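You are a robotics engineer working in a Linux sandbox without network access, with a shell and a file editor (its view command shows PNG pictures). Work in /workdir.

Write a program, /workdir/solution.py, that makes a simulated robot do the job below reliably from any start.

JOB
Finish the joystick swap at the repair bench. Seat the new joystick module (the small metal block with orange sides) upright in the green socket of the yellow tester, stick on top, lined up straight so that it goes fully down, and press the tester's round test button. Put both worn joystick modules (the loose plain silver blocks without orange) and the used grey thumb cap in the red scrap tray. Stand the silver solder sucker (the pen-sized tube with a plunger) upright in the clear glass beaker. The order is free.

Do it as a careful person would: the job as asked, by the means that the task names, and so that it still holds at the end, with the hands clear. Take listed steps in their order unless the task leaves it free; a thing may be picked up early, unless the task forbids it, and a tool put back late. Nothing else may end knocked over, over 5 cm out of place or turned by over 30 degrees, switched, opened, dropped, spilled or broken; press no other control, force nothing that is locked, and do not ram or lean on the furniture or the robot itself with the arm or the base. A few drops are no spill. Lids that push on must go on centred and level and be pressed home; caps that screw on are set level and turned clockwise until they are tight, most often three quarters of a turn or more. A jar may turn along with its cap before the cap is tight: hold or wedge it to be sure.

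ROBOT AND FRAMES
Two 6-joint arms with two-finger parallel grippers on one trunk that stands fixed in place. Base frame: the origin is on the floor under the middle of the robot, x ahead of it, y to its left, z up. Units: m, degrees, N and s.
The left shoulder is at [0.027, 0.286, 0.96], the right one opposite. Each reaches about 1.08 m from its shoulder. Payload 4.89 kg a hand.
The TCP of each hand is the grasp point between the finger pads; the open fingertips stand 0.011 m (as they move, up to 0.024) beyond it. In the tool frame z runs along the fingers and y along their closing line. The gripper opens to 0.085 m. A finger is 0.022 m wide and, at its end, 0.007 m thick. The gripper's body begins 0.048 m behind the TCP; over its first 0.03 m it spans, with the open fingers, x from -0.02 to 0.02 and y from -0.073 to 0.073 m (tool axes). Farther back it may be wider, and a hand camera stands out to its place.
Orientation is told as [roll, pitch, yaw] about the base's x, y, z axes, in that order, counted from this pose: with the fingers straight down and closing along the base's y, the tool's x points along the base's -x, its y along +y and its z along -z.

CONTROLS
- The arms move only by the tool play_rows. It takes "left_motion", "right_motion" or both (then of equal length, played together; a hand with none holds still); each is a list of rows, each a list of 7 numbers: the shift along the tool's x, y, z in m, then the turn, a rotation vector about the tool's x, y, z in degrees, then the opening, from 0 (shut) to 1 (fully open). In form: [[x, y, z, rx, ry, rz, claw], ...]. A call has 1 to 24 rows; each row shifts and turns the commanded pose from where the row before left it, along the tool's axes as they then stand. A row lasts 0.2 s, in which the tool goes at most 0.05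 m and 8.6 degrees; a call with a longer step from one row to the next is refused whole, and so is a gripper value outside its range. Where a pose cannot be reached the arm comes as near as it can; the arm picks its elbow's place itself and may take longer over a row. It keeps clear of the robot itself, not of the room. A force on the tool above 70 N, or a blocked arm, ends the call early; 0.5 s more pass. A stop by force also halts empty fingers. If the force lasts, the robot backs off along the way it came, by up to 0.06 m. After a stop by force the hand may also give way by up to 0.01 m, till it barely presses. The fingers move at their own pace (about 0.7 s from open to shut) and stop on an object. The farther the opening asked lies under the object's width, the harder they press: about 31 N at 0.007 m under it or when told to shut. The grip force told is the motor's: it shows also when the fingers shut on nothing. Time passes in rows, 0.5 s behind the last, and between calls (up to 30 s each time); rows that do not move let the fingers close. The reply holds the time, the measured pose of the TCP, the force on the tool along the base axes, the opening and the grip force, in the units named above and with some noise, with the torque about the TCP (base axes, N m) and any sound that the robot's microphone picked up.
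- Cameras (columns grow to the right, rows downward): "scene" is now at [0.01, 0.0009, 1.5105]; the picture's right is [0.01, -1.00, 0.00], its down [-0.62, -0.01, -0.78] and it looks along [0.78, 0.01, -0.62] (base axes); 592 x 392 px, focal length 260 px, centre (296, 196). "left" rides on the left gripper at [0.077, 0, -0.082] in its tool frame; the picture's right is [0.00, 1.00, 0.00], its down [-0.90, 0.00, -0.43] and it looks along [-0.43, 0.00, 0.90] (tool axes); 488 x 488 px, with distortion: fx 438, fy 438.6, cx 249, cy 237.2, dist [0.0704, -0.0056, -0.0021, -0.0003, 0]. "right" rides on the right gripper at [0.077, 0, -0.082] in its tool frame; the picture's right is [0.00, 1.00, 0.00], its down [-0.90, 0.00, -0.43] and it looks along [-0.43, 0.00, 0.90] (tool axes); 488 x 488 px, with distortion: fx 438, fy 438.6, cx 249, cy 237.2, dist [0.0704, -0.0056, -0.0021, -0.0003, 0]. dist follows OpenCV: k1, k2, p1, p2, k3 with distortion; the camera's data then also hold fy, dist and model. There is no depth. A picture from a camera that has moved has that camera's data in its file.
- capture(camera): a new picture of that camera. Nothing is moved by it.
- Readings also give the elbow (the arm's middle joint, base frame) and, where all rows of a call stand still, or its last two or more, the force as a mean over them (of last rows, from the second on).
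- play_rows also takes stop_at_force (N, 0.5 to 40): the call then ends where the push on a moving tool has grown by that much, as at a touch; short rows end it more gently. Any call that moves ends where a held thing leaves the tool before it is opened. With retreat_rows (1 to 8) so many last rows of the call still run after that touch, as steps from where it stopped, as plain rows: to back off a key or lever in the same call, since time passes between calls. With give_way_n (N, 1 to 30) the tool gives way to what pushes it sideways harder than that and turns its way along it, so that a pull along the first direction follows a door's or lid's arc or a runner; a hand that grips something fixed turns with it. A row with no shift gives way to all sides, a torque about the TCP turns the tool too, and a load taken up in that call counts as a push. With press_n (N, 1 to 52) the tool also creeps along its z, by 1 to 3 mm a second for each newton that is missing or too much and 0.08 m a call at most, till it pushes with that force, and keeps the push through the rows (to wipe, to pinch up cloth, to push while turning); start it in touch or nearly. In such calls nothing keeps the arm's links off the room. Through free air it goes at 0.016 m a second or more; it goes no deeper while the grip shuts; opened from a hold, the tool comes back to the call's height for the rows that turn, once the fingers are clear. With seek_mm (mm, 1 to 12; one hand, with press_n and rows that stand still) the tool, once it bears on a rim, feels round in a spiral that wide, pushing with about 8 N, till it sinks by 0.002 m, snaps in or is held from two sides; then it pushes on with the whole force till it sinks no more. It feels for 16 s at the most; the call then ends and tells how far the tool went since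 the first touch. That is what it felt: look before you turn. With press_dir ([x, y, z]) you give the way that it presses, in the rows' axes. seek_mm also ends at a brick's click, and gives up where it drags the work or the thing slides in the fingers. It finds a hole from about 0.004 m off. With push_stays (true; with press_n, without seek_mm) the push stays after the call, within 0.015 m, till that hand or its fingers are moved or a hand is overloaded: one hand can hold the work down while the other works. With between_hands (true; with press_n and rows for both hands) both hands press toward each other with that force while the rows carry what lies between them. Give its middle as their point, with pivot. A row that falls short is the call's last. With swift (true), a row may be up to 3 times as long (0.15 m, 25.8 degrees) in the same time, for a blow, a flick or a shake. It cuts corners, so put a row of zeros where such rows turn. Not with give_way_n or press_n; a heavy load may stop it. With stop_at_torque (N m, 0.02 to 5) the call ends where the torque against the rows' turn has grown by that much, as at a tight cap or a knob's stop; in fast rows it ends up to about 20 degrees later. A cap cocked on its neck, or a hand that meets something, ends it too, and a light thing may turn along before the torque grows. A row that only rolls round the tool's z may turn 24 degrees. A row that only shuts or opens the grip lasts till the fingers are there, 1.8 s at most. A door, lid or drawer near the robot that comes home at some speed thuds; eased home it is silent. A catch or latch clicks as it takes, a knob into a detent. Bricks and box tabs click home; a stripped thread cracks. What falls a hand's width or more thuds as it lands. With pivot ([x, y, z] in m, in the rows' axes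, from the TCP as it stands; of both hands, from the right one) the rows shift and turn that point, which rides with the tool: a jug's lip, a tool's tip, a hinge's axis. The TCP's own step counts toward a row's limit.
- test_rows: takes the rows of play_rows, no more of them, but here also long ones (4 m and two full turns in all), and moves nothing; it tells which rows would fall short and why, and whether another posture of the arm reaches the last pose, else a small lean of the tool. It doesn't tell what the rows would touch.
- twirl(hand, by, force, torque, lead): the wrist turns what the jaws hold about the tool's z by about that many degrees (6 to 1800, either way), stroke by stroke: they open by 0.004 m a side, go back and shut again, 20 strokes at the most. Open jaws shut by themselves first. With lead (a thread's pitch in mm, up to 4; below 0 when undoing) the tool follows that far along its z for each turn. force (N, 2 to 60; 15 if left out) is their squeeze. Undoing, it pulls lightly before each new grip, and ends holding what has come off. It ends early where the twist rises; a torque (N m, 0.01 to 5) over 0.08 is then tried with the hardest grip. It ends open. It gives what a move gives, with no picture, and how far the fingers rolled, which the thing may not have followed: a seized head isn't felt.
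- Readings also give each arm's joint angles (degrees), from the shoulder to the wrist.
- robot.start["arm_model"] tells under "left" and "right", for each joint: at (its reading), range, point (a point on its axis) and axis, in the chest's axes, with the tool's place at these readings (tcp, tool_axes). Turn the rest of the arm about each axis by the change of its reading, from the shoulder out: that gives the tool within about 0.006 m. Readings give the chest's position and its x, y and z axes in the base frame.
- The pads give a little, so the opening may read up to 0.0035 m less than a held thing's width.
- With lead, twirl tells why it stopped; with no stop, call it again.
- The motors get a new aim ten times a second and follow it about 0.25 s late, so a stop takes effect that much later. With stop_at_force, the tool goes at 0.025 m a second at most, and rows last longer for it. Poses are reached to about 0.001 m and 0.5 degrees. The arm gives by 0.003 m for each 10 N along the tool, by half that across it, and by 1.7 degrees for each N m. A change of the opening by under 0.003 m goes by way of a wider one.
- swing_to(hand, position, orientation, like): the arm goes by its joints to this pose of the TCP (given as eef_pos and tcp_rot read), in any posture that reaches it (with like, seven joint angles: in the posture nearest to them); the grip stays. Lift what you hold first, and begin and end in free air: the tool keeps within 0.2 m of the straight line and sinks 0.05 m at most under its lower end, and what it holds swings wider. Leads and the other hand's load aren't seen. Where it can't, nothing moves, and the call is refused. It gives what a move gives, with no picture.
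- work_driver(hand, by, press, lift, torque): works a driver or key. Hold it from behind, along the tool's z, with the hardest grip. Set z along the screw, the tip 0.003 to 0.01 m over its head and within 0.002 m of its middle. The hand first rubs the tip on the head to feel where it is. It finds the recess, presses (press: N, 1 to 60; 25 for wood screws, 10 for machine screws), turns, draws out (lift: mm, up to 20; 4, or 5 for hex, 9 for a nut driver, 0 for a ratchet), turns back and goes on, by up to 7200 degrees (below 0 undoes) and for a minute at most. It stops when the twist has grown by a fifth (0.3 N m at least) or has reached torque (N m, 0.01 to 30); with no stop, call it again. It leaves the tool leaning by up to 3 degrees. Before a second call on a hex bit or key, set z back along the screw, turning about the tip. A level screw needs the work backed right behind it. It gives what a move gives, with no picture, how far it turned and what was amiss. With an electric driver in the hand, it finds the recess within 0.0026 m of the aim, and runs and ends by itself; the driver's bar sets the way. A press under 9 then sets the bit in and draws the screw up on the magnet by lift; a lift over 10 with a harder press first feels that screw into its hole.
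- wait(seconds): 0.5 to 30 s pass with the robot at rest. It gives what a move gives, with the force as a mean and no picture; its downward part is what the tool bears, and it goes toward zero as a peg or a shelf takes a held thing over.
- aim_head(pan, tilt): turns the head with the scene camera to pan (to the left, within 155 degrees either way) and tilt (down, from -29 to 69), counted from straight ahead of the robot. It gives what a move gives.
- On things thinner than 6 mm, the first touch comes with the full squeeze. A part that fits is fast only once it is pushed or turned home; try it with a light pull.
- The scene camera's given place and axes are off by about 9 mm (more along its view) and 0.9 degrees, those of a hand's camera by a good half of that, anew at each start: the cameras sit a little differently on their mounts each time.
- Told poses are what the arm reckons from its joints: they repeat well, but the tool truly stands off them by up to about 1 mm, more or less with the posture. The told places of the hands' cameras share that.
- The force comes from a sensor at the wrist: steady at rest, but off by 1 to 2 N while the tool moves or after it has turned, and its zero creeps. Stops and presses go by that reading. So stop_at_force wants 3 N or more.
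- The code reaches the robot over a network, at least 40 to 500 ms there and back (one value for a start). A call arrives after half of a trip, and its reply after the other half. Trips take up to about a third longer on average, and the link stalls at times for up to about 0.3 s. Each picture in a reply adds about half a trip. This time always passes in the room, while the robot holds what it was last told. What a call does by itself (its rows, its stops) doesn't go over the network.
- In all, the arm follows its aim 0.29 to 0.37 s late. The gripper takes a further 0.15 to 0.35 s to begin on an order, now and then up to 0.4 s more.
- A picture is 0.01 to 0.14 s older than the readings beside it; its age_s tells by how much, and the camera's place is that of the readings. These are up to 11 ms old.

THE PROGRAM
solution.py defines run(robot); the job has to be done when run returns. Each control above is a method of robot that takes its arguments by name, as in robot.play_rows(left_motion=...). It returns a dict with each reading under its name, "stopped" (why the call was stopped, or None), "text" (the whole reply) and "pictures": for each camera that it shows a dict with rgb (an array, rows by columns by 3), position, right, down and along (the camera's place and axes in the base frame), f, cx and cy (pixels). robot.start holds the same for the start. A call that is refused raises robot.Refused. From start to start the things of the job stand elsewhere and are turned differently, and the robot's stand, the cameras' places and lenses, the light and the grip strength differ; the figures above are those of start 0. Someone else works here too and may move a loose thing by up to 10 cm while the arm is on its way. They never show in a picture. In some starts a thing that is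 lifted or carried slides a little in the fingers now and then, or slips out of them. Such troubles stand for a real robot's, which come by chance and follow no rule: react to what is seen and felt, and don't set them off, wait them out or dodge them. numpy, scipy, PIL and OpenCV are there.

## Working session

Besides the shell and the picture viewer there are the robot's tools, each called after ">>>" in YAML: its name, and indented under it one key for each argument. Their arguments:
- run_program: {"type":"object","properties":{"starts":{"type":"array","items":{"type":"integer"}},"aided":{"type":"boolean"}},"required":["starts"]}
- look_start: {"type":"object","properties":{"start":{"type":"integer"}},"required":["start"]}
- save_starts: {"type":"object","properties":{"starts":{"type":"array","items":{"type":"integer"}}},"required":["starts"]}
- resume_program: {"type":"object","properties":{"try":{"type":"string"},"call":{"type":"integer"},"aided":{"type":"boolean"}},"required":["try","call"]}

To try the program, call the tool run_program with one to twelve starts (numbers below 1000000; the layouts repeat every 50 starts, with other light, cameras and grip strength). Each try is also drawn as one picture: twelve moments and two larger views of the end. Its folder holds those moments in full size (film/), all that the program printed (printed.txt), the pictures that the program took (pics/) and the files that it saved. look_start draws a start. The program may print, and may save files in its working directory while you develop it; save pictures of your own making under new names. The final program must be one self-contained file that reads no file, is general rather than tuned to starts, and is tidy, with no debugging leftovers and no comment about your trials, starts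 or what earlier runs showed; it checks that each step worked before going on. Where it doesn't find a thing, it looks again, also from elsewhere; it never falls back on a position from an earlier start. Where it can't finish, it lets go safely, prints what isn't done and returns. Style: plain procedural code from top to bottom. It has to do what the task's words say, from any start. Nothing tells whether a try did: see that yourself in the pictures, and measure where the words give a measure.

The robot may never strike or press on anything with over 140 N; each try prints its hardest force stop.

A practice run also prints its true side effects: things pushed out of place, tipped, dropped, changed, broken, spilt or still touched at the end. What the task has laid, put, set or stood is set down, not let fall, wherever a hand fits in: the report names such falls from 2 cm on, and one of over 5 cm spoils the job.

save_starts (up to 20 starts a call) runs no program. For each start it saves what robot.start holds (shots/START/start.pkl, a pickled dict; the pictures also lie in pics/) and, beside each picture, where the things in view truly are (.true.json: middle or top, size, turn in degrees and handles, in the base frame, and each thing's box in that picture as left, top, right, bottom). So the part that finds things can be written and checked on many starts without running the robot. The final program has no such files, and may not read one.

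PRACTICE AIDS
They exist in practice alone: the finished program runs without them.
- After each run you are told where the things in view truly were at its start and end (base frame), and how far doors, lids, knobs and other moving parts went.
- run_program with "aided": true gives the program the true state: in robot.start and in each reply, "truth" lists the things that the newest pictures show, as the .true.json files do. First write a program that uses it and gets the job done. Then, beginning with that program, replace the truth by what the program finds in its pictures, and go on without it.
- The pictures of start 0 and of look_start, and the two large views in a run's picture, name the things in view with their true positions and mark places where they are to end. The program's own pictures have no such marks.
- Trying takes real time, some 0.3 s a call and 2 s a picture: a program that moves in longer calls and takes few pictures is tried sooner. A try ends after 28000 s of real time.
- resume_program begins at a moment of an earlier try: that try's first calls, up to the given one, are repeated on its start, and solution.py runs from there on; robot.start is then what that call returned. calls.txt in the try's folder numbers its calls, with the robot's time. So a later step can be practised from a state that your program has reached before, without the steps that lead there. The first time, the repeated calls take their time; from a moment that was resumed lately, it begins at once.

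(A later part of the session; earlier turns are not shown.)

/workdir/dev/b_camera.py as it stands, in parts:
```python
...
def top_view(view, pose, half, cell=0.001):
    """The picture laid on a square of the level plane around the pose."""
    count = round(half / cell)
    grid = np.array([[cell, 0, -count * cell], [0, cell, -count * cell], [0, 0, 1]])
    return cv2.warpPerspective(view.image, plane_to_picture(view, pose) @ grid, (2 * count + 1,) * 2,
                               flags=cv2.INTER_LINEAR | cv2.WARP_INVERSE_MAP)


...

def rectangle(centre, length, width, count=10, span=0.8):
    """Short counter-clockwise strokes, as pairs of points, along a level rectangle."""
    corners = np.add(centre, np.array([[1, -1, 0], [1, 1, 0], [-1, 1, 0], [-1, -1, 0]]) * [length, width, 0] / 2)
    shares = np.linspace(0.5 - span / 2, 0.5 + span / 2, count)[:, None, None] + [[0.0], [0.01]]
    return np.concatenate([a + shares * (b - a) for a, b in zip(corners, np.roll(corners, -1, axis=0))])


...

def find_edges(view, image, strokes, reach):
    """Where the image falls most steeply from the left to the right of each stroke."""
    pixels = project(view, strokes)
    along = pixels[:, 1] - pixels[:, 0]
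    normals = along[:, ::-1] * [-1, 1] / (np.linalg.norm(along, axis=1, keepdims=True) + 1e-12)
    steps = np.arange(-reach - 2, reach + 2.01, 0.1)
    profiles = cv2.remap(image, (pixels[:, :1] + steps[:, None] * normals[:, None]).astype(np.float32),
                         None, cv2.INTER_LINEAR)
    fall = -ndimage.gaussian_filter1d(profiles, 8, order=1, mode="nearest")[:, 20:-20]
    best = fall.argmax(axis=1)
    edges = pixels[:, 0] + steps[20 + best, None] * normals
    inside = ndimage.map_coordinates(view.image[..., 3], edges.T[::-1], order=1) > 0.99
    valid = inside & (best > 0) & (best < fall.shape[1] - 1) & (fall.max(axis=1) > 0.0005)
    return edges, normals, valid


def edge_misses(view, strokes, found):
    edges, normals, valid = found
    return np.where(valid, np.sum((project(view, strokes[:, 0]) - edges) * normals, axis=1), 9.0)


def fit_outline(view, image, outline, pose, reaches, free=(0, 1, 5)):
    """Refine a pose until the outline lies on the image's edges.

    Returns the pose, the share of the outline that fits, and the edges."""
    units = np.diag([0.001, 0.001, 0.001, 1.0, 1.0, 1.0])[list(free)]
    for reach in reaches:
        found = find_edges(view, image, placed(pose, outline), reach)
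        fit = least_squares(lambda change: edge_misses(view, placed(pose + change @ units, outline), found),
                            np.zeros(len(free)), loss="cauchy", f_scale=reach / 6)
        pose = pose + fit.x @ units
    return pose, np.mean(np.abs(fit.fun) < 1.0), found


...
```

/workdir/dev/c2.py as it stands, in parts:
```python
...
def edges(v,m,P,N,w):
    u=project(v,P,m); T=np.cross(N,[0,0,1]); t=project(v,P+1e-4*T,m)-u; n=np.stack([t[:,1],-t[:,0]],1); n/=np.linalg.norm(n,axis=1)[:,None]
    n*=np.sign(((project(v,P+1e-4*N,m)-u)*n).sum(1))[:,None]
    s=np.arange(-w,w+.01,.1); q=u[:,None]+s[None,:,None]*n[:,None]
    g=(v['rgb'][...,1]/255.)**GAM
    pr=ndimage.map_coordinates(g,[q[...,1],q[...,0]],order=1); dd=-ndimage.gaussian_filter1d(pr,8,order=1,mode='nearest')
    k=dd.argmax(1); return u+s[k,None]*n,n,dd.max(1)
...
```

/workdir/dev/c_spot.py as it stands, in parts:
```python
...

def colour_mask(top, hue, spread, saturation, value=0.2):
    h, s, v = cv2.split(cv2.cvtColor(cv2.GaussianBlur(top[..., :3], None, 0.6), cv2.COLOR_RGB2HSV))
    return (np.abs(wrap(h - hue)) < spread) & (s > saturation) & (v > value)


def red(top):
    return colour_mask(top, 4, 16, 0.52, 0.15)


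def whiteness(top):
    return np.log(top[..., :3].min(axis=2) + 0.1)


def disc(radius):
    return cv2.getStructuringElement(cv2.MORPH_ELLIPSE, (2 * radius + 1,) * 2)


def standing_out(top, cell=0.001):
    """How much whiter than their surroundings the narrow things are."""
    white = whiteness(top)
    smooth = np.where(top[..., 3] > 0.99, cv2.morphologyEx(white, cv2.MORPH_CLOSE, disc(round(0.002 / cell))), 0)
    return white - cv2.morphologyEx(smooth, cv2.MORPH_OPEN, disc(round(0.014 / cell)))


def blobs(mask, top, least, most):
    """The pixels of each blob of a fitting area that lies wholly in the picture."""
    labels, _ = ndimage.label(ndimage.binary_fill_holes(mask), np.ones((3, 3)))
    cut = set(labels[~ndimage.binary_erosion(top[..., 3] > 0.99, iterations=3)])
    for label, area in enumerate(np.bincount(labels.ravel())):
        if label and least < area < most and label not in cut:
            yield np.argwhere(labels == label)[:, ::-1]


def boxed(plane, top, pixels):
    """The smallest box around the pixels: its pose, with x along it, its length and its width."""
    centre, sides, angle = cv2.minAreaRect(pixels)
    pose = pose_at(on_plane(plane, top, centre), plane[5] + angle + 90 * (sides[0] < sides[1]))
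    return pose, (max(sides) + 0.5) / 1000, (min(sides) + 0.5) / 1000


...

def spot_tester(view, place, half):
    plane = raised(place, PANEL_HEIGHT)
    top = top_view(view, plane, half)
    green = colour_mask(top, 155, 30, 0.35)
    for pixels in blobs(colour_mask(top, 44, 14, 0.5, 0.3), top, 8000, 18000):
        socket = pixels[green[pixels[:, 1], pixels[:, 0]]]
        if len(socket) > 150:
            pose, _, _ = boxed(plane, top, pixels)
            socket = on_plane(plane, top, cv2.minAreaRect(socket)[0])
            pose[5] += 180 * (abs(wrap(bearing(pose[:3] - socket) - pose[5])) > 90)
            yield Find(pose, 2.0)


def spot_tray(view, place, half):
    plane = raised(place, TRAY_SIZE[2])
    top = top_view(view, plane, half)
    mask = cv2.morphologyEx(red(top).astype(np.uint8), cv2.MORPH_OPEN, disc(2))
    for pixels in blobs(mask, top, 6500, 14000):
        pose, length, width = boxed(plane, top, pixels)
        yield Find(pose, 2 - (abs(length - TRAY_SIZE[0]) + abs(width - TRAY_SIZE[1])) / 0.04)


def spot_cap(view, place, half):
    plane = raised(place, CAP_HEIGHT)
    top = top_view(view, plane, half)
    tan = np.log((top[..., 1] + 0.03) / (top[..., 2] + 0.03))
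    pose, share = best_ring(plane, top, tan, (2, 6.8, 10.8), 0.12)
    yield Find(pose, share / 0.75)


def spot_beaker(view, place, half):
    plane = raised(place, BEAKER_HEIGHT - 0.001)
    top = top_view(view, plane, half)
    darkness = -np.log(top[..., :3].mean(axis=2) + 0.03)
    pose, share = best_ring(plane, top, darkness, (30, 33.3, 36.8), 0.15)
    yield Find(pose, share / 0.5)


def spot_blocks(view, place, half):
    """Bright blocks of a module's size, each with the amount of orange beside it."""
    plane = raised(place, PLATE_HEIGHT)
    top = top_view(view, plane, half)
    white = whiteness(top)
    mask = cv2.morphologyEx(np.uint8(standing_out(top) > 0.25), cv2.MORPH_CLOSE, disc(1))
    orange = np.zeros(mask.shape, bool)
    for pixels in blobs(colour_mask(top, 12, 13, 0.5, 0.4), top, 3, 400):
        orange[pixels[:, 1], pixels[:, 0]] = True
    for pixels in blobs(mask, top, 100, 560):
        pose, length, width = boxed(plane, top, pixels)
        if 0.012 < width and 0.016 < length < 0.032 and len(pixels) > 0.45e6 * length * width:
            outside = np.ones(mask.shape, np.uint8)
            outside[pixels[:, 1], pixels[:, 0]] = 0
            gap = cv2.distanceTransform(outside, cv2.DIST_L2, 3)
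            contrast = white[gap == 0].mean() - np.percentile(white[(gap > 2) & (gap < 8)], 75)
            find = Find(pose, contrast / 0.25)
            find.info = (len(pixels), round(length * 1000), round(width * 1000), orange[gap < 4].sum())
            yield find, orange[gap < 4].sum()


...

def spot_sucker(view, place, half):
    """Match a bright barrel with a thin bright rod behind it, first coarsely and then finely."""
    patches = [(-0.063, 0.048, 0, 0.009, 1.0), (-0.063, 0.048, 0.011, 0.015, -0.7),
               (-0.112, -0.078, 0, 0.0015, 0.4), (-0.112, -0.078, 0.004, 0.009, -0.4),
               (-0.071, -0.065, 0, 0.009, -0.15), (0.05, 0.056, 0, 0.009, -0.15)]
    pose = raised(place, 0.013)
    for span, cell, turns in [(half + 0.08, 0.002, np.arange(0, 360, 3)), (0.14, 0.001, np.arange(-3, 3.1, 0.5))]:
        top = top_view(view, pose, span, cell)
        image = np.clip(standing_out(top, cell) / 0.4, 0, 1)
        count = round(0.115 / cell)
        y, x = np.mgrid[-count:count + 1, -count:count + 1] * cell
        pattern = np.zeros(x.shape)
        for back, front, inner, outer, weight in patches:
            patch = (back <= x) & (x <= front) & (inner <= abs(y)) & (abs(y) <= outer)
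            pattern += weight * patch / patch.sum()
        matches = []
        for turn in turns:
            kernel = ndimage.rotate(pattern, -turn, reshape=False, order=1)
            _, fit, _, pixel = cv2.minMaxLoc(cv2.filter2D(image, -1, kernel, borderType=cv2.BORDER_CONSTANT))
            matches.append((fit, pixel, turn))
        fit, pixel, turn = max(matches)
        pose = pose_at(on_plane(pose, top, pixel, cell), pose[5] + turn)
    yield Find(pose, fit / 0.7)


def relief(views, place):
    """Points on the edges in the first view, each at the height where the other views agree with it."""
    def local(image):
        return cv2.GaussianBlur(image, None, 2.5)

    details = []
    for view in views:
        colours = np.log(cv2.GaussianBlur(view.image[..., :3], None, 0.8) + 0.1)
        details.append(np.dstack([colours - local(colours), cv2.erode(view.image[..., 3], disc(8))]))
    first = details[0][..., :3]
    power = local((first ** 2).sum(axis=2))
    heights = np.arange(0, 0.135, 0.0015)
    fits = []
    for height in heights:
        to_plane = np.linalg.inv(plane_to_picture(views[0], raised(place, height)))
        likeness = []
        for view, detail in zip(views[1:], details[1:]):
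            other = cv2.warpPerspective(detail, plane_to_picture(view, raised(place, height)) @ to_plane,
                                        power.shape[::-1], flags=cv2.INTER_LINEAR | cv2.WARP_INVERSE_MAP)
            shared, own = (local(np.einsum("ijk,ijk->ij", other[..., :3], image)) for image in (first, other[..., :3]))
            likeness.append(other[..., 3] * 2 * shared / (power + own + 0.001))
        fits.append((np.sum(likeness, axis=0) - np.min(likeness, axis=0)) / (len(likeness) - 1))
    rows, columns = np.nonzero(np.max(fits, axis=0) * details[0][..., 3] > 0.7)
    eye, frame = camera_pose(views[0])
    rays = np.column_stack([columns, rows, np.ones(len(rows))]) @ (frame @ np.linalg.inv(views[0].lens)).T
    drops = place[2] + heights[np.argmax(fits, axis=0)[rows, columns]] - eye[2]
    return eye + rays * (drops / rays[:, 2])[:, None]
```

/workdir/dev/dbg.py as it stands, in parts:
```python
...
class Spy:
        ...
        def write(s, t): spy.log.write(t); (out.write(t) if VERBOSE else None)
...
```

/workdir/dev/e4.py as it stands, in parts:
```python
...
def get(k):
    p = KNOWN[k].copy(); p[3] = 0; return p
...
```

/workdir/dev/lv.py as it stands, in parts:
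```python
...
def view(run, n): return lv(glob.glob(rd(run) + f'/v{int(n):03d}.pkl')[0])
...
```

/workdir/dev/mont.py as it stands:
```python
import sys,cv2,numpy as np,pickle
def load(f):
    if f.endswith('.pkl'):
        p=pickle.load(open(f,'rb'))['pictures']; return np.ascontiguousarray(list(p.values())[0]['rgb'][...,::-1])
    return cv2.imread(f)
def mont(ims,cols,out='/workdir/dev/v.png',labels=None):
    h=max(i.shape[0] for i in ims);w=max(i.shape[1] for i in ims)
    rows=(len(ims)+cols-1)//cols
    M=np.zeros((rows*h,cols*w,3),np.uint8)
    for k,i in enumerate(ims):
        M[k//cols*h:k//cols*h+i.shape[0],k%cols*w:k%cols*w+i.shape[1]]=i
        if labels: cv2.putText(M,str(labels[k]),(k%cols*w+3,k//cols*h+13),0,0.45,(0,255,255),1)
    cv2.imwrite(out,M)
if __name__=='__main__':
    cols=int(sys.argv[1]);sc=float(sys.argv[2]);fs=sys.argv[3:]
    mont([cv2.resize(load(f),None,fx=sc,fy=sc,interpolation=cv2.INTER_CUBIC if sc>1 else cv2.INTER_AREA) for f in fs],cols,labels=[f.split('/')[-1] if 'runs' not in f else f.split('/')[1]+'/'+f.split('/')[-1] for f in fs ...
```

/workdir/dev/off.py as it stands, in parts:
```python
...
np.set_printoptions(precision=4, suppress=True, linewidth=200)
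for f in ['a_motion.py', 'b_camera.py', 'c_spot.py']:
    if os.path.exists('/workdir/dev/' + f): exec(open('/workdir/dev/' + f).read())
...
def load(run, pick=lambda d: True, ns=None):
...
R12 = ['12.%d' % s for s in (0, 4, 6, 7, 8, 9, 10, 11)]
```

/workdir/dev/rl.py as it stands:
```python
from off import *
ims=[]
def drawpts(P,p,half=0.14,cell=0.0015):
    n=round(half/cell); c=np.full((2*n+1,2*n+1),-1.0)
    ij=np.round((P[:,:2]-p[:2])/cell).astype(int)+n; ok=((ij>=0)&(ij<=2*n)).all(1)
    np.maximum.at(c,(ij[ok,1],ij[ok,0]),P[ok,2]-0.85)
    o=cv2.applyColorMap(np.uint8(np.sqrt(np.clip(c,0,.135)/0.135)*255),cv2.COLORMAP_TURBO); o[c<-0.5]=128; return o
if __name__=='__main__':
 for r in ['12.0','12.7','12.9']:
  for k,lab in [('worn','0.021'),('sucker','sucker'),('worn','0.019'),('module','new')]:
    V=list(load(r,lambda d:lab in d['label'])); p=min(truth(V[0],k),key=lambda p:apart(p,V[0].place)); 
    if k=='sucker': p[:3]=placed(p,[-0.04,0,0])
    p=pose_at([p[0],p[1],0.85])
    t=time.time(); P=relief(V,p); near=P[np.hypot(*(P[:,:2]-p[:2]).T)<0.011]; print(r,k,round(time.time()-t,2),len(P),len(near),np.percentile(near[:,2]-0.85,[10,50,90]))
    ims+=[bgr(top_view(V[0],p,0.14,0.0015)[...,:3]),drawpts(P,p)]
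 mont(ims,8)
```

View /workdir/dev/v.png

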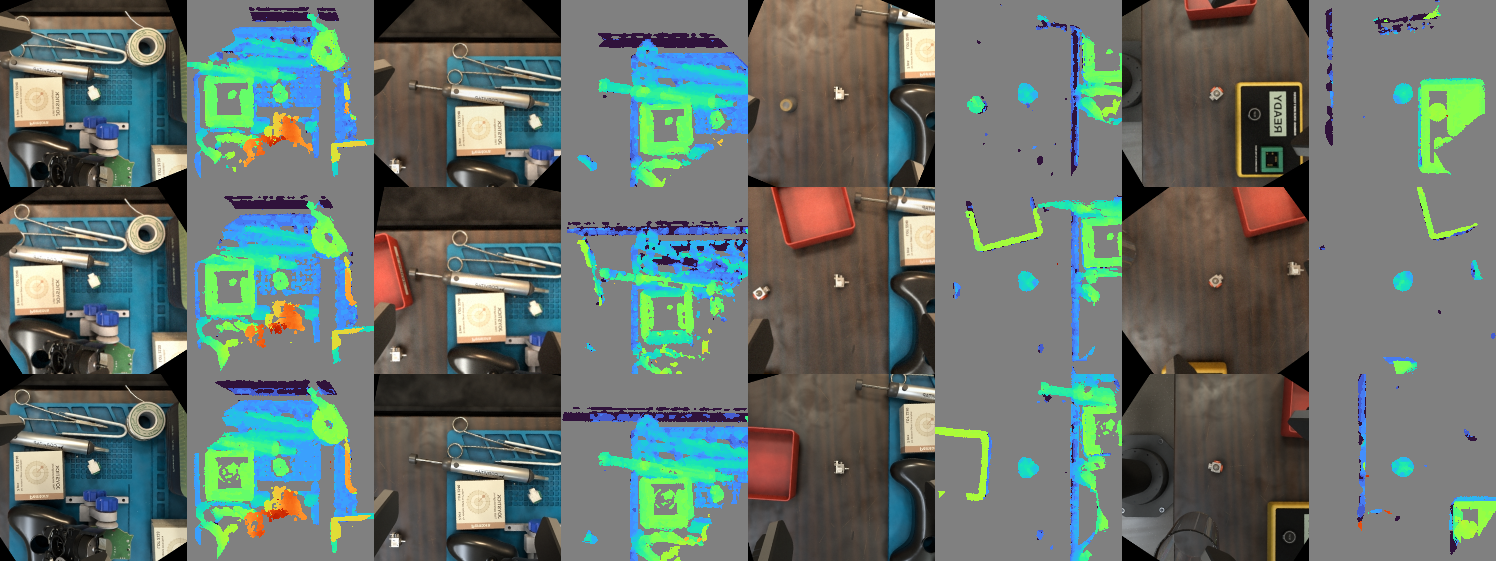

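```bash
cd /workdir/dev && grep -c "heard: click" ../runs/01[02]_start*/log.txt | tr '\n' ' ' | sed 's/...runs.//g;s/.log.txt//g'; echo; grep -h 6dof ../runs/012*/log.txt | cut -c1-120; python3 - <<'E'
import json,numpy as np
R=[]
for n in range(50):
    T=json.load(open(f'/workdir/shots/{n}/pics/000_scene.true.json'))['things']
    w=[t['centre'] for t in T if t['name']=='worn joystick module' and t['centre'][0]>0.78]; b=[t['centre'] for t in T if t['name']=='water beaker']
    R.append((n,round(float(np.hypot(w[0][0]-.06,w[0][1]+.42)),3) if w else 0,b[0][:2] if b else None))
print(sorted([(r[1],r[0]) for r in R])[-8:]); print(sorted([(r[2][1],r[2][0],r[0]) for r in R if r[2]])[-8:]); print(sorted([(r[2][0],r[2][1],r[0]) for r in R if r[2]])[:6])
E
```

```text
010_start19:1 010_start2:1 010_start3:1 010_start5:1 012_start0:1 012_start10:1 012_start11:1 012_start4:1 012_start6:1 012_start7:1 012_start8:1 012_start9:1 
plate [-0.0006  0.0013 -0.019 ] 6dof [ 0.      0.0002 -0.0004 -0.8159  2.4683  0.5096]
plate [ 0.0002  0.0013 -0.019 ] 6dof [ 0.      0.0011 -0.0016 -0.6821  3.354   0.7248]
plate [-0.0001  0.0017 -0.019 ] 6dof [ 0.      0.001  -0.0015 -0.7547  3.6399  0.8576]
plate [-0.001   0.0019 -0.0187] 6dof [ 0.      0.0005 -0.0007 -0.1848  1.7874  0.1851]
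plate [ 0.0008  0.0019 -0.0189] 6dof [-0.      0.0005 -0.0008  1.0776  2.0376  0.0474]
plate [ 0.0001 -0.0016 -0.0187] 6dof [ 0.0001 -0.0011 -0.0014  0.2933 -1.1565  0.3255]
plate [-0.0002 -0.0012 -0.0195] 6dof [ 0.     -0.0001 -0.0003  1.5608 -2.152   0.1033]
plate [ 0.      0.0019 -0.0184] 6dof [ 0.      0.0003 -0.0004  1.3662  2.1312 -0.2636]
plate [-0.0009  0.0013 -0.0177] 6dof [ 0.     -0.0008  0.0012  1.7403  0.3242  0.2655]
[(0.88, 19), (0.88, 20), (0.88, 24), (0.894, 0), (0.894, 12), (0.894, 28), (0.894, 34), (0.894, 47)]
[(-0.007, 0.366, 37), (0.018, 0.413, 22), (0.018, 0.481, 18), (0.043, 0.478, 21), (0.046, 0.533, 49), (0.057, 0.369, 9), (0.117, 0.341, 23), (0.13, 0.353, 35)]
[(0.324, -0.016, 42), (0.332, -0.099, 31), (0.337, -0.262, 26), (0.341, 0.117, 23), (0.347, -0.061, 7), (0.348, -0.264, 43)]
```

```bash
cd /workdir/dev && cat > a_motion.py <<'E'
"""Finish the joystick swap: seat and test the new module, scrap the old parts, put the sucker away."""

from types import SimpleNamespace

import cv2
import numpy as np
from scipy import ndimage
from scipy.optimize import least_squares
from scipy.spatial.transform import Rotation

# The hand, in m and degrees.
FULL_OPENING = 0.085
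CAMERA_PLACE = np.array([0.077, 0.0, -0.082])
CAMERA_TILT = 25.6

# The things. The tester's frame lies on its panel, a module's on its top plate with x toward
# the click switch, and the sucker's in the middle of its body with x toward the nozzle.
USUAL_BENCH_HEIGHT = 0.85
PANEL_HEIGHT = 0.0283
TESTER_SIZE = (0.13, 0.09)
SOCKET = np.array([-0.038, 0.0, 0.0])
BUTTON = np.array([0.022, -0.022, 0.003])
PLATE_HEIGHT = 0.014
MODULE_FOOT = np.array([0.0012, 0.0012, -PLATE_HEIGHT])
TRAY_SIZE = (0.104, 0.096)
TRAY_HEIGHT = 0.034
CAP_HEIGHT = 0.019
BEAKER_HEIGHT = 0.095
SUCKER_TIP = np.array([0.0755, 0.0, 0.0])
SUCKER_COLLAR = np.array([-0.07, 0.0, 0.0])


class Trouble(Exception):
    """A step did not go as planned."""


# ---------------------------------------------------------------- geometry
# A pose is [x, y, z, roll, pitch, yaw] in the base frame, in m and degrees.

def pose_at(place, yaw=0.0, pitch=0.0):
    return np.array([*place[:3], 0.0, pitch, yaw])


def raised(pose, by):
    return pose + np.eye(len(pose))[2] * by


def at_height(pose, z):
    return raised(pose, z - pose[2])


def shifted(pose, by):
    return pose + [*by, 0, 0, 0]


def wrap(angle):
    return (angle + 180) % 360 - 180


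def bearing(vector):
    return np.degrees(np.arctan2(vector[1], vector[0]))


def apart(a, b):
    """The distance as seen from above."""
    return np.linalg.norm(a[..., :2] - b[:2], axis=-1)


def axes(pose):
    return Rotation.from_euler("xyz", pose[3:], degrees=True).as_matrix()


def tool_axes(pose):
    return axes(pose) * [-1.0, 1.0, -1.0]


def placed(pose, points):
    """Points given in the pose's frame, in the base frame."""
    return pose[:3] + np.asarray(points) @ axes(pose).T


def relative(pose, points):
    """Points given in the base frame, in the pose's frame."""
    return (points[..., :3] - pose[:3]) @ axes(pose)


def lies_over(place, pose, size):
    return np.all(np.abs(relative(pose, place)[:2]) < np.array(size) / 2)


def rectangle(centre, length, width, count=10, span=0.8):
    """Short counter-clockwise strokes, as pairs of points, along a level rectangle."""
    corners = centre + np.array([[1, -1, 0], [1, 1, 0], [-1, 1, 0], [-1, -1, 0]]) * [length, width, 0] / 2
    shares = np.linspace(0.5 - span / 2, 0.5 + span / 2, count)[:, None, None] + [[0.0], [0.01]]
    return np.concatenate([a + shares * (b - a) for a, b in zip(corners, np.roll(corners, -1, axis=0))])


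def circle(centre, radius, count=24):
    """Short counter-clockwise strokes along a level circle."""
    angles = np.linspace(0, 2 * np.pi, count, endpoint=False)[:, None] + [0.0, 0.01]
    return centre + radius * np.stack([np.cos(angles), np.sin(angles), 0 * angles], axis=-1)


TESTER_OUTLINE = np.concatenate([rectangle([0, 0, 0], 0.12, 0.08)[:, ::-1],
                                 rectangle([0.022, 0.01, 0.0004], 0.06, 0.022)])
PLATE_OUTLINE = np.concatenate([rectangle([0, 0, 0], 0.013, 0.013, span=0.75),
                                circle([0, 0, 0], 0.0046)[:, ::-1]])


# ---------------------------------------------------------------- motion

def make_arm(robot, side):
    start = robot.start
    arm = SimpleNamespace(
        robot=robot, side=side, opening=FULL_OPENING, mount=np.zeros(6), load=None,
        base=np.add(start["chest position"], start["arm_model"][side]["point"][0]),
        aim=np.append(start[side + "_eef_pos"], start[side + "_tcp_rot"]))
    take_readings(arm, start)
    return arm


def take_readings(arm, reply):
    """Note the readings, and keep the reckoned aim within the arm's accuracy of them."""
    arm.pose = np.append(reply[arm.side + "_eef_pos"], reply[arm.side + "_tcp_rot"])
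    arm.pose[5] = arm.aim[5] + wrap(arm.pose[5] - arm.aim[5])
    slack = np.array([0.0008] * 3 + [0.5] * 3)
    slack[[3, 5]] /= np.cos(np.radians(arm.pose[4]))
    arm.aim = arm.pose + np.clip(arm.aim - arm.pose, -slack, slack)
    arm.width = reply[arm.side + "_gripper_width"]
    arm.text = reply["text"]


def rows_through(arm, poses, step, turn=8.0):
    rows, last = [], arm.aim
    for goal in poses:
        change = goal - last
        count = max(1, np.linalg.norm(change[:3]) / step, np.abs(change[3:]).sum() / turn)
        for pose in np.linspace(last, goal, int(np.ceil(count)) + 1)[1:]:
            to_tool = tool_axes(last).T
            twist = Rotation.from_matrix(to_tool @ tool_axes(pose)).as_rotvec(degrees=True)
            rows.append(np.r_[to_tool @ (pose - last)[:3], twist, arm.opening / FULL_OPENING].tolist())
            last = pose
    return rows


def reachable(arm, *poses):
    reply = arm.robot.test_rows(**{arm.side + "_motion": rows_through(arm, poses, 0.2, 45.0)})
    return "short" not in reply["text"]


def play(arm, poses, step, **options):
    """Go through the poses in straight lines; returns why the arm stopped early, or None."""
    rows = rows_through(arm, poses, step)
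    for done in range(0, len(rows), 24):
        reply = arm.robot.play_rows(**{arm.side + "_motion": rows[done:done + 24]}, **options)
        if reply["stopped"]:
            break
    arm.aim = poses[-1].copy()
    take_readings(arm, reply)
    if arm.load and arm.width < 0.002:
        raise Trouble(f"the {arm.load.name} left the fingers")
    return reply["stopped"]


def move(arm, *poses, step=0.04):
    for pose in poses:
        for _ in range(2):
            stopped = play(arm, [pose], step)
            if stopped:
                raise Trouble(stopped)
            if np.linalg.norm((arm.pose - pose)[:3]) < 0.003:
                break


def feel(arm, pose, force=4.0, step=0.002):
    """Go slowly toward the pose; tells whether something was touched on the way."""
    return play(arm, [pose], step, stop_at_force=force) is not None


def set_grip(arm, opening):
    arm.opening = opening
    play(arm, [arm.aim] * 2, 1.0)


def finger_reach(opening):
    """How far the fingertips stand beyond the TCP."""
    return np.interp(opening, [0.0, 0.015, 0.025, 0.038, 0.051, 0.085],
                     [0.0237, 0.024, 0.0237, 0.0225, 0.0207, 0.0107])


def arm_heading(arm, place):
    """The tool's yaw at which the last joint is in the middle of its range."""
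    offset = np.degrees(np.arcsin(0.134 / max(apart(place, arm.base), 0.2)))
    return bearing(place[:2] - arm.base[:2]) + np.sign(arm.base[1]) * offset


def fingertips_at(arm, place, yaw):
    """The upright tool pose that has the tips of the nearly shut fingers at the place."""
    heading = arm_heading(arm, place)
    return pose_at(raised(place, finger_reach(0.016)), heading + wrap(yaw - heading))


def aloft(arm, pose, z):
    """The pose at another height, drawn in as far as the arm's reach there demands."""
    reach = np.interp(z - arm.base[2], [-0.09, 0.0, 0.15, 0.3], [0.915, 0.895, 0.83, 0.7])
    inward = max(0, 1 - reach / apart(pose, arm.base)) * (arm.base - pose[:3])
    return at_height(shifted(pose, inward), z)


def clearance(pose, opening, points):
    """The gap between the hand and the points, leaving out a few stray ones."""
    half = opening / 2
    back, front, side, above_tips = np.array([
        [-0.011, 0.011, half + 0.0075, 0.0], [-0.011, 0.011, half + 0.013, 0.008],
        [-0.014, 0.014, half + 0.028, 0.035], [-0.02, 0.02, half + 0.042, 0.048],
        [-0.02, 0.02, 0.071, 0.068], [-0.06, 0.102, 0.025, 0.098], [-0.045, 0.045, 0.045, 0.115]]).T
    x, y, z = ((points - pose[:3]) @ tool_axes(pose)).T[:, :, None]
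    gaps = np.max([back - x, x - front, np.abs(y) - side, above_tips + z - finger_reach(opening)], axis=0)
    return np.sort(gaps.min(axis=1))[3]


def clearest(arm, poses, opening, points, enough=0.012):
    """The pose with most room for the hand; where there is enough, the one easiest on the wrist."""
    def merit(pose):
        twist = abs(pose[5] - arm_heading(arm, pose))
        return min(clearance(pose, opening, points), enough) - 1e-5 * twist - (twist > 170)

    return max(poses, key=merit)


E
python3 - <<'E'
s=open('b_camera.py').read()
i,j=s.index('def rectangle'),s.index('def find_edges'); s=s[:i]+s[j:]
i=s.index('def fit_outline'); s=s[:i]+'''def fit_outline(view, channel, outline, pose, reaches, free=(0, 1, 5)):
    """Refine a pose until the outline lies on the edges in one colour channel.

    Returns the pose, the share of the outline that fits, and the edges."""
    light = view.image[..., channel] ** 2.2
    units = np.diag([0.001, 0.001, 0.001, 1.0, 1.0, 1.0])[list(free)]
    for reach in reaches:
        found = find_edges(view, light, placed(pose, outline), reach)
        fit = least_squares(lambda change: edge_misses(view, placed(pose + change @ units, outline), found),
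                            np.zeros(len(free)), loss="cauchy", f_scale=reach / 6)
        pose = pose + fit.x @ units
    return pose, np.mean(np.abs(fit.fun) < 1.0), found


def fit_tester(view, tester, free=(0, 1, 5)):
    return fit_outline(view, 1, TESTER_OUTLINE, tester, (18, 12, 6, 3), free)


def fit_plate(view, plate, turns=(0,)):
    fits = [fit_outline(view, 2, PLATE_OUTLINE, pose_at(plate, plate[5] + turn), (8, 5, 4, 3)) for turn in turns]
    return max(fits, key=lambda fit: fit[1])[:2]


'''
open('b_camera.py','w').write(s)
s=open('c_spot.py').read()
s=s.replace('''def colour_mask''','''def make_find(pose, score):
    return SimpleNamespace(pose=pose, score=score)


def colour_mask''',1).replace('Find(','make_find(')
i,j=s.index('def blobs('),s.index('def boxed')
s=s[:i]+'''def blobs(mask, least, most):
    """The blobs of a fitting area, each as a mask with its holes filled."""
    labels, _ = ndimage.label(ndimage.binary_fill_holes(mask), np.ones((3, 3)))
    areas = np.bincount(labels.ravel())
    return [labels == label for label, area in enumerate(areas) if label and least < area < most]


def pixels_of(mask):
    return np.argwhere(mask)[:, ::-1].astype(np.int32)


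def is_whole(blob, top):
    return ndimage.binary_erosion(top[..., 3] > 0.99, iterations=3)[blob].all()


'''+s[j:]
s=s.replace('''def boxed(plane, top, pixels):
    """The smallest box around the pixels: its pose, with x along it, its length and its width."""
    centre, sides, angle = cv2.minAreaRect(pixels)''','''def boxed(plane, top, blob):
    """The smallest box around the blob: its pose, with x along it, its length and its width."""
    centre, sides, angle = cv2.minAreaRect(pixels_of(blob))''')
i,j=s.index('def spot_tester'),s.index('def spot_cap')
s=s[:i]+'''def spot_tester(view, place, half):
    """A yellow frame with the green socket at one end."""
    plane = raised(place, PANEL_HEIGHT)
    top = top_view(view, plane, half)
    for blob in blobs(colour_mask(top, 46, 12, 0.5, 0.3), 600, 20000):
        pose, length, width = boxed(plane, top, blob)
        socket = blob & colour_mask(top, 155, 30, 0.35)
        if socket.sum() > 150:
            if relative(pose, boxed(plane, top, socket)[0])[0] > 0:
                pose[5] += 180
            yield make_find(pose, 2.0)
        elif width > 0.04 and length > 0.08:
            yield make_find(pose, 0.9)


def spot_tray(view, place, half):
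    """A red box of the tray's size."""
    plane = raised(place, TRAY_HEIGHT)
    top = top_view(view, plane, half)
    for blob in blobs(cv2.morphologyEx(np.uint8(red(top)), cv2.MORPH_OPEN, disc(2)), 3000, 15000):
        pose, *size = boxed(plane, top, blob)
        misfit = np.abs(np.subtract(size, TRAY_SIZE)).sum()
        yield make_find(pose, 2 - misfit / 0.03 if is_whole(blob, top) else 0.9)


'''+s[j:]
s=s.replace('''def spot_cap(view, place, half):
''','''def spot_cap(view, place, half):
    """The worn tan ring on top of the thumb cap."""
''').replace('''def spot_beaker(view, place, half):
''','''def spot_beaker(view, place, half):
    """The beaker's rim, which shows as a dark ring."""
''')
i,j=s.index('def spot_blocks'),s.index('def spot_sucker')
s=s[:i]+'''def spot_blocks(view, place, half, new):
    """Bright blocks of a module's size that lie free on the bench or the mat, with orange or without."""
    plane = raised(place, PLATE_HEIGHT)
    top = top_view(view, plane, half)
    white = whiteness(top)
    slopes = cv2.Scharr(white, -1, 1, 0) + 1j * cv2.Scharr(white, -1, 0, 1)
    mat = cv2.morphologyEx(np.uint8(colour_mask(top, 194, 14, 0.5, 0.1)), cv2.MORPH_OPEN, disc(1))
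    ground = np.ones_like(mat)
    if mat.sum() > 500:
        cv2.fillConvexPoly(ground, cv2.convexHull(pixels_of(cv2.blur(mat * 255, (9, 9)) > 200)), 0)
    orange = colour_mask(top, 12, 13, 0.5, 0.4)
    for blob in blobs(red(top), 1000, np.inf):
        orange &= ~ndimage.binary_dilation(blob, iterations=2)
    for blob in blobs(cv2.morphologyEx(np.uint8(standing_out(top) > 0.25), cv2.MORPH_CLOSE, disc(1)), 100, 800):
        gap = ndimage.distance_transform_edt(~blob)
        around = (gap > 2) & (gap < 8)
        background = np.percentile(white[around], 75)
        blob &= white > 0.7 * background + 0.3 * np.percentile(white[blob], 80)
        if blob.sum() < 70 or (ground | mat)[around].mean() < 0.6 or not is_whole(blob, top):
            continue
        pose, length, width = boxed(plane, top, blob)
        sides = orange & (gap < 4)
        if width > 0.012 and 0.015 < length < 0.032 and new == (sides.sum() >= 8):
            pose[5] = np.angle(np.sum((slopes ** 4 / (abs(slopes) ** 2 + 1e-9))[gap < 2]), deg=True) / 4
            if new:
                rough = bearing(pixels_of(sides).mean(axis=0) - pixels_of(blob).mean(axis=0)) - 144
                pose[5] += 90 * round((rough - pose[5]) / 90)
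            yield make_find(pose, (white[blob].mean() - background) / 0.25)


def spot_module(view, place, half):
    return spot_blocks(view, place, half, new=True)


def spot_worn(view, place, half):
    for find in spot_blocks(view, place, half, new=False):
        if next(spot_cap(view, at_height(find.pose, place[2]), 0.018)).score < 0.9:
            yield find


'''+s[j:]
s=s.replace('''    rows, columns = np.nonzero(np.max(fits, axis=0) * details[0][..., 3] > 0.7)
''','''    on_edge = power > 0.6 * cv2.dilate(power, disc(3))
    rows, columns = np.nonzero(on_edge & (np.max(fits, axis=0) * details[0][..., 3] > 0.7))
''')
open('c_spot.py','w').write(s)
E
python3 ev.py tester,tray,module,worn; python3 rl.py
```

```text
== tester t 0.03 best survey score [0.9 0.9 2.  2.  2.  2.  2.  2. ]
 close 
 fp 0 (0.9,'12.9/77',[0.489,0.07]) (0.9,'12.9/5',[0.521,0.101]) (0.9,'12.9/3',[0.516,0.097]) (0.9,'12.8/5',[0.489,0.128]) (0.9,'12.8/16',[0.489,0.115]) (0.9,'12.7/5',[0.492,0.171])
== tray t 0.02 best survey score [0.9  1.65 1.66 1.72 1.75 1.76 1.78 1.79]
 close [1.84,1.1,-0.7,-0.0] [1.78,0.4,1.0,-0.0] [1.85,-0.0,-1.4,0.3] [1.81,1.0,-0.7,-0.7] [1.79,0.6,-0.4,179.8] [1.89,0.9,0.2,0.7] [1.84,0.5,0.2,179.7] [1.85,0.3,0.4,-179.3]
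 fp 0 (0.9,'12.9/10',[0.55,-0.108]) (0.9,'12.8/72',[0.483,-0.183]) (0.9,'12.8/60',[0.449,-0.199]) (0.9,'12.8/14',[0.489,-0.21]) (0.9,'12.8/10',[0.457,-0.171]) (0.9,'12.7/73',[0.567,-0.134])
== module t 0.17 best survey score [2.26 2.33 2.36 2.48 2.6  2.69 2.7  2.74]
 close [2.29,0.4,-0.3,-0.2] [2.4,2.4,-0.2,-0.3] [2.18,1.6,1.8,0.8] [2.19,0.9,1.3,-0.5] [2.23,2.5,0.4,-1.1] [2.45,1.3,1.1,1.2] [2.41,1.3,-1.2,0.0] [2.12,0.0,-0.8,0.6]
 fp 0 
== worn t 0.17 best survey score [2.76 2.8  2.84 2.84 2.87 2.92 2.95 3.   4.16 4.29 4.31 4.38 4.41 4.5  4.55 4.58]
 close [4.5,1.1,0.6,87.6] [2.93,0.9,-0.2,91.1] [4.48,-0.2,0.0,89.9] [2.97,-0.7,-0.8,90.6] [4.76,0.3,0.4,87.2] [3.13,-0.2,-0.3,91.1] [4.49,0.1,0.6,88.1] [2.89,-0.1,-0.2,89.5] [4.53,1.9,0.8,87.9] [2.95,1.8,-0.9,90.5] [4.94,1.3,1.1,88.6] [2.96,0.5,0.1,90.9] [4.68,1.6,0.4,87.9] [2.94,1.2,-1.1,89.6] [4.93,0.6,0.3,87.7] [2.93,0.4,-0.8,90.1]
 fp 42 (3.81,'12.8/12',[0.433,-0.278]) (3.31,'12.11/16',[0.493,0.156]) (3.19,'12.9/16',[0.492,0.05]) (3.13,'12.10/73',[0.501,0.15]) (3.11,'12.4/16',[0.49,0.105]) (3.09,'12.6/16',[0.492,0.157])
12.0 worn 2.85 43790 555 [0.0195 0.0225 0.024 ]
12.0 sucker 2.43 35281 415 [0.015  0.018  0.0195]
12.0 worn 2.43 12714 470 [0.0075 0.0105 0.012 ]
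12.0 module 2.35 14367 764 [0.009  0.0135 0.015 ]
12.7 worn 2.25 42687 558 [0.0225 0.024  0.0255]
12.7 sucker 1.99 33126 299 [0.0075 0.0255 0.027 ]
12.7 worn 2.55 16792 477 [0.0075 0.012  0.015 ]
12.7 module 2.28 5358 744 [0.009  0.0135 0.0165]
12.9 worn 2.23 43089 499 [0.0225 0.024  0.0255]
12.9 sucker 2.25 33906 323 [0.018  0.0195 0.0225]
12.9 worn 2.4 16864 463 [0.0105 0.0135 0.0165]
12.9 module 3.13 7325 708 [0.009 0.015 0.018]
```

View /workdir/dev/v.png

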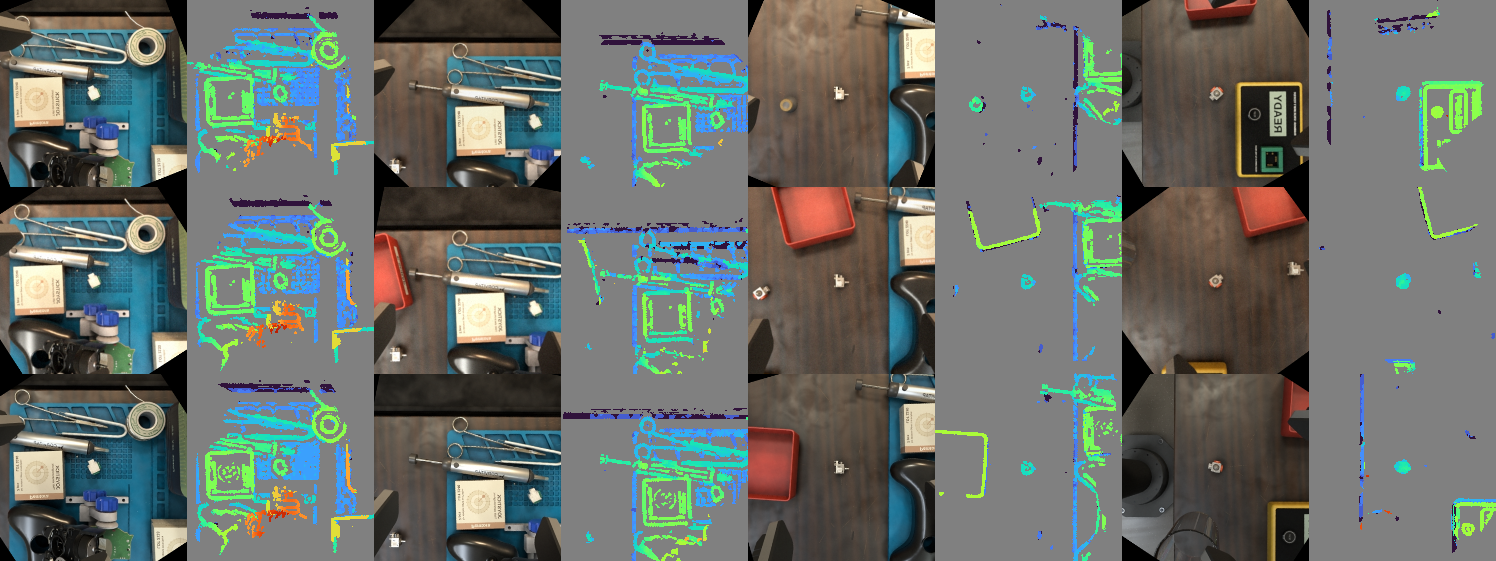

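```bash
cd /workdir/dev && grep -h "^touched" ../runs/012*/log.txt | grep "\[" | cut -c1-60; python3 - <<'E'
import json,glob,pickle,numpy as np
seen={}
def add(T,tag):
    for t in T:
        c=t.get('centre') or t.get('top')
        if c and t['name'] not in seen: seen[t['name']]=(c,t.get('size'),tag)
for f in sorted(glob.glob('/workdir/runs/012_start4/v0[0-8]*.pkl')+glob.glob('/workdir/runs/010_start2/v00*.pkl')+glob.glob('/workdir/runs/012_start7/v00*.pkl')): add(pickle.load(open(f,'rb'))['truth'],f[14:24])
for f in glob.glob('/workdir/shots/*/pics/*.true.json'): add(json.load(open(f))['things'],f[15:17])
for k,(c,s,tag) in seen.items():
    if c[2]+(s[2]/2 if s and len(s)>2 else 0)>0.92 or 'lamp' in k: print(k,c,s,tag)
E
python3 mont.py 2 1.3 ../shots/7/pics/000_scene.png ../shots/9/pics/000_scene.png
```

```text
touched True [ 0.0011  0.0004  0.015  -0.1    -0.3     0.5  
touched False [-0.0002 -0.     -0.0006 -0.1     0.1     0.1 
touched False [ 0.0003  0.0001 -0.0001  0.      0.      0.1 
touched False [0.0003 0.0003 0.0006 0.     0.1    0.2   ]
touched False [ 0.0007  0.0004  0.0013  0.1     0.1    -0.1 
touched False [-0.0004  0.0006  0.0004 -0.1     0.2     0.  
touched False [ 0.0008 -0.0001  0.0004 -0.2     0.1     0.1 
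touched False [ 0.0004 -0.0004 -0.0002 -0.1    -0.1     0.  
water beaker [0.455, -0.167, 0.897] [0.075, 0.071, 0.095] 010_start2
long jaw clamp screw [0.877, 0.088, 0.92] None 010_start2
short jaw clamp screw [0.877, -0.107, 0.92] None 010_start2
controller chassis [0.833, 0.0, 0.928] [0.171, 0.104, 0.03] 010_start2
controller main board [0.878, -0.015, 0.924] [0.133, 0.059, 0.014] 010_start2
soldering station power switch [0.99, -0.131, 0.971] None 012_start4
temperature dial [0.988, -0.207, 0.975] None 012_start4
soldering iron [1.018, -0.199, 0.986] [0.176, 0.019, 0.019] 012_start4
cordless soldering station [1.0, -0.204, 0.954] [0.182, 0.078, 0.079] 012_start4
bench lamp button [1.041, 0.23, 1.1] None 012_start7
```

View /workdir/dev/v.png

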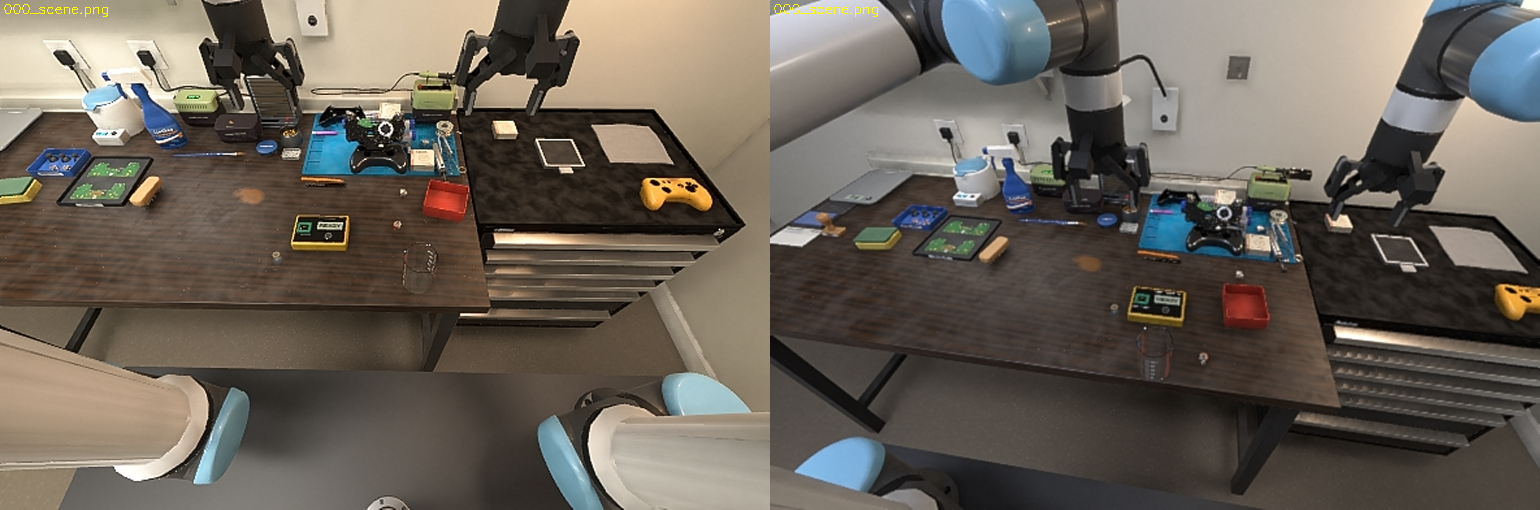

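```bash
cd /workdir/dev && grep -A12 "capture right \['snap', 'sucker'\]" ../runs/012_start0/log.txt | head -9 | sed 's/ q \[.*\] \(None\|the\)/ \1/' | cut -c1-220;  grep -A12 "capture right \['snap', 'sucker'\]" ../runs/010_start5/log.txt | head -8 | sed 's/ q \[.*\] \(None\|the\)/ \1/' | cut -c1-220; python3 - <<'E'
from off import *
for r in R12:
    o=[]
    for v in load(r,lambda d:'sucker' in d['stack'] and d['arm']['side']=='right'):
        t=[t for t in v.truth if t['name']=='solder sucker']
        if t: o.append((relative(v.arm.pose,np.array(t[0]['centre'])).round(3),t[0]['tilt'],float(v.arm.pose[4])))
    print(r,*o[1:3])
E
python3 lv.py 12.0 3 0.8 151 156 158
```

```text
151 capture right ['snap', 'sucker']
152 play_rows 236.5 right 2 {} [0.7968, -0.1902, 0.9032] [-0.1, -0.3, 8.5] F [-0.8, -2.1, 0.1] [0.27, -0.1, -0.07] w 0.0275 0.1 None []
153 play_rows 238.3 right 11 {'stop_at_force': 4.0} [0.7967, -0.1914, 0.8973] [-0.1, -0.3, 8.5] F [0.4, -0.3, -0.7] [0.08, 0.07, 0.01] w 0.0275 0.1 q [7.3, 42.9, 0.0, 66.8, 110.1, 90.1, -1.2] stopped in row 6 (right hand
touched True [ 0.0011  0.0004  0.015  -0.1    -0.3     0.5   ]
154 play_rows 240.2 right 2 {} [0.7969, -0.1913, 0.898] [-0.1, -0.3, 8.5] F [-0.1, -0.3, 0.7] [0.0, 0.01, 0.01] w 0.0072 30.5 None []
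width 0.0072 [-0.1 -0.3  0.7] [0.   0.01 0.01]
155 play_rows 241.8 right 4 {} [0.7959, -0.1913, 0.9327] [-0.1, -0.3, 8.5] F [0.0, 0.2, -0.7] [-0.01, 0.01, 0.0] w 0.0072 31.0 None []
width 0.0072 [ 0.   0.2 -0.7] [-0.01  0.01  0.  ]
156 capture right ['snap', 'sucker']
88 capture right ['snap', 'sucker']
89 play_rows 157.0 right 2 {} [0.6958, -0.1918, 0.9047] [0.2, -0.5, 7.8] F [-0.3, 0.7, 0.3] [-0.12, -0.04, 0.01] w 0.0276 0.0 None []
90 play_rows 160.3 right 11 {'stop_at_force': 4.0} [0.6959, -0.1919, 0.8857] [0.2, -0.5, 7.8] F [-0.1, -0.1, 0.3] [0.01, -0.02, -0.01] w 0.0276 0.0 None []
touched False [ 0.0003 -0.0001  0.0019  0.2    -0.5    -0.2   ]
91 play_rows 162.1 right 2 {} [0.6959, -0.1918, 0.8858] [0.2, -0.5, 7.8] F [-0.4, -0.3, 0.1] [0.08, -0.02, -0.01] w 0.02 32.5 None []
width 0.02 [-0.4 -0.3  0.1] [ 0.08 -0.02 -0.01]
92 play_rows 164.1 right 5 {} [0.6954, -0.1921, 0.9341] [0.2, -0.5, 7.8] F [-0.1, -0.1, -0.2] [0.03, -0.02, 0.0] w 0.0 26.2 None []
width 0.0 [-0.1 -0.1 -0.2] [ 0.03 -0.02  0.  ]
12.0 (array([ 0.062,  0.   , -0.033]), 1, -0.3) (array([ 0.062, -0.   , -0.034]), 80, 79.4)
12.4 (array([ 0.063, -0.   , -0.018]), 0, 0.1) (array([ 0.064, -0.   , -0.018]), 80, 80.0)
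12.6 (array([ 0.062,  0.   , -0.018]), 0, 0.1) (array([ 0.063,  0.   , -0.018]), 80, 79.7)
12.7 (array([ 0.064, -0.   , -0.018]), 0, 0.2) (array([ 0.064,  0.   , -0.017]), 80, 79.8)
12.8 (array([ 0.063,  0.   , -0.018]), 0, 0.1) (array([ 0.063, -0.001, -0.018]), 80, 79.5)
12.9 (array([ 0.063,  0.   , -0.017]), 0, -0.1) (array([ 0.063,  0.001, -0.017]), 80, 79.8)
12.10 (array([ 0.063,  0.   , -0.016]), 0, 0.2) (array([ 0.064, -0.   , -0.017]), 80, 80.0)
12.11 (array([ 0.063, -0.   , -0.017]), 0, 0.1) (array([ 0.063, -0.   , -0.017]), 80, 79.8)
```

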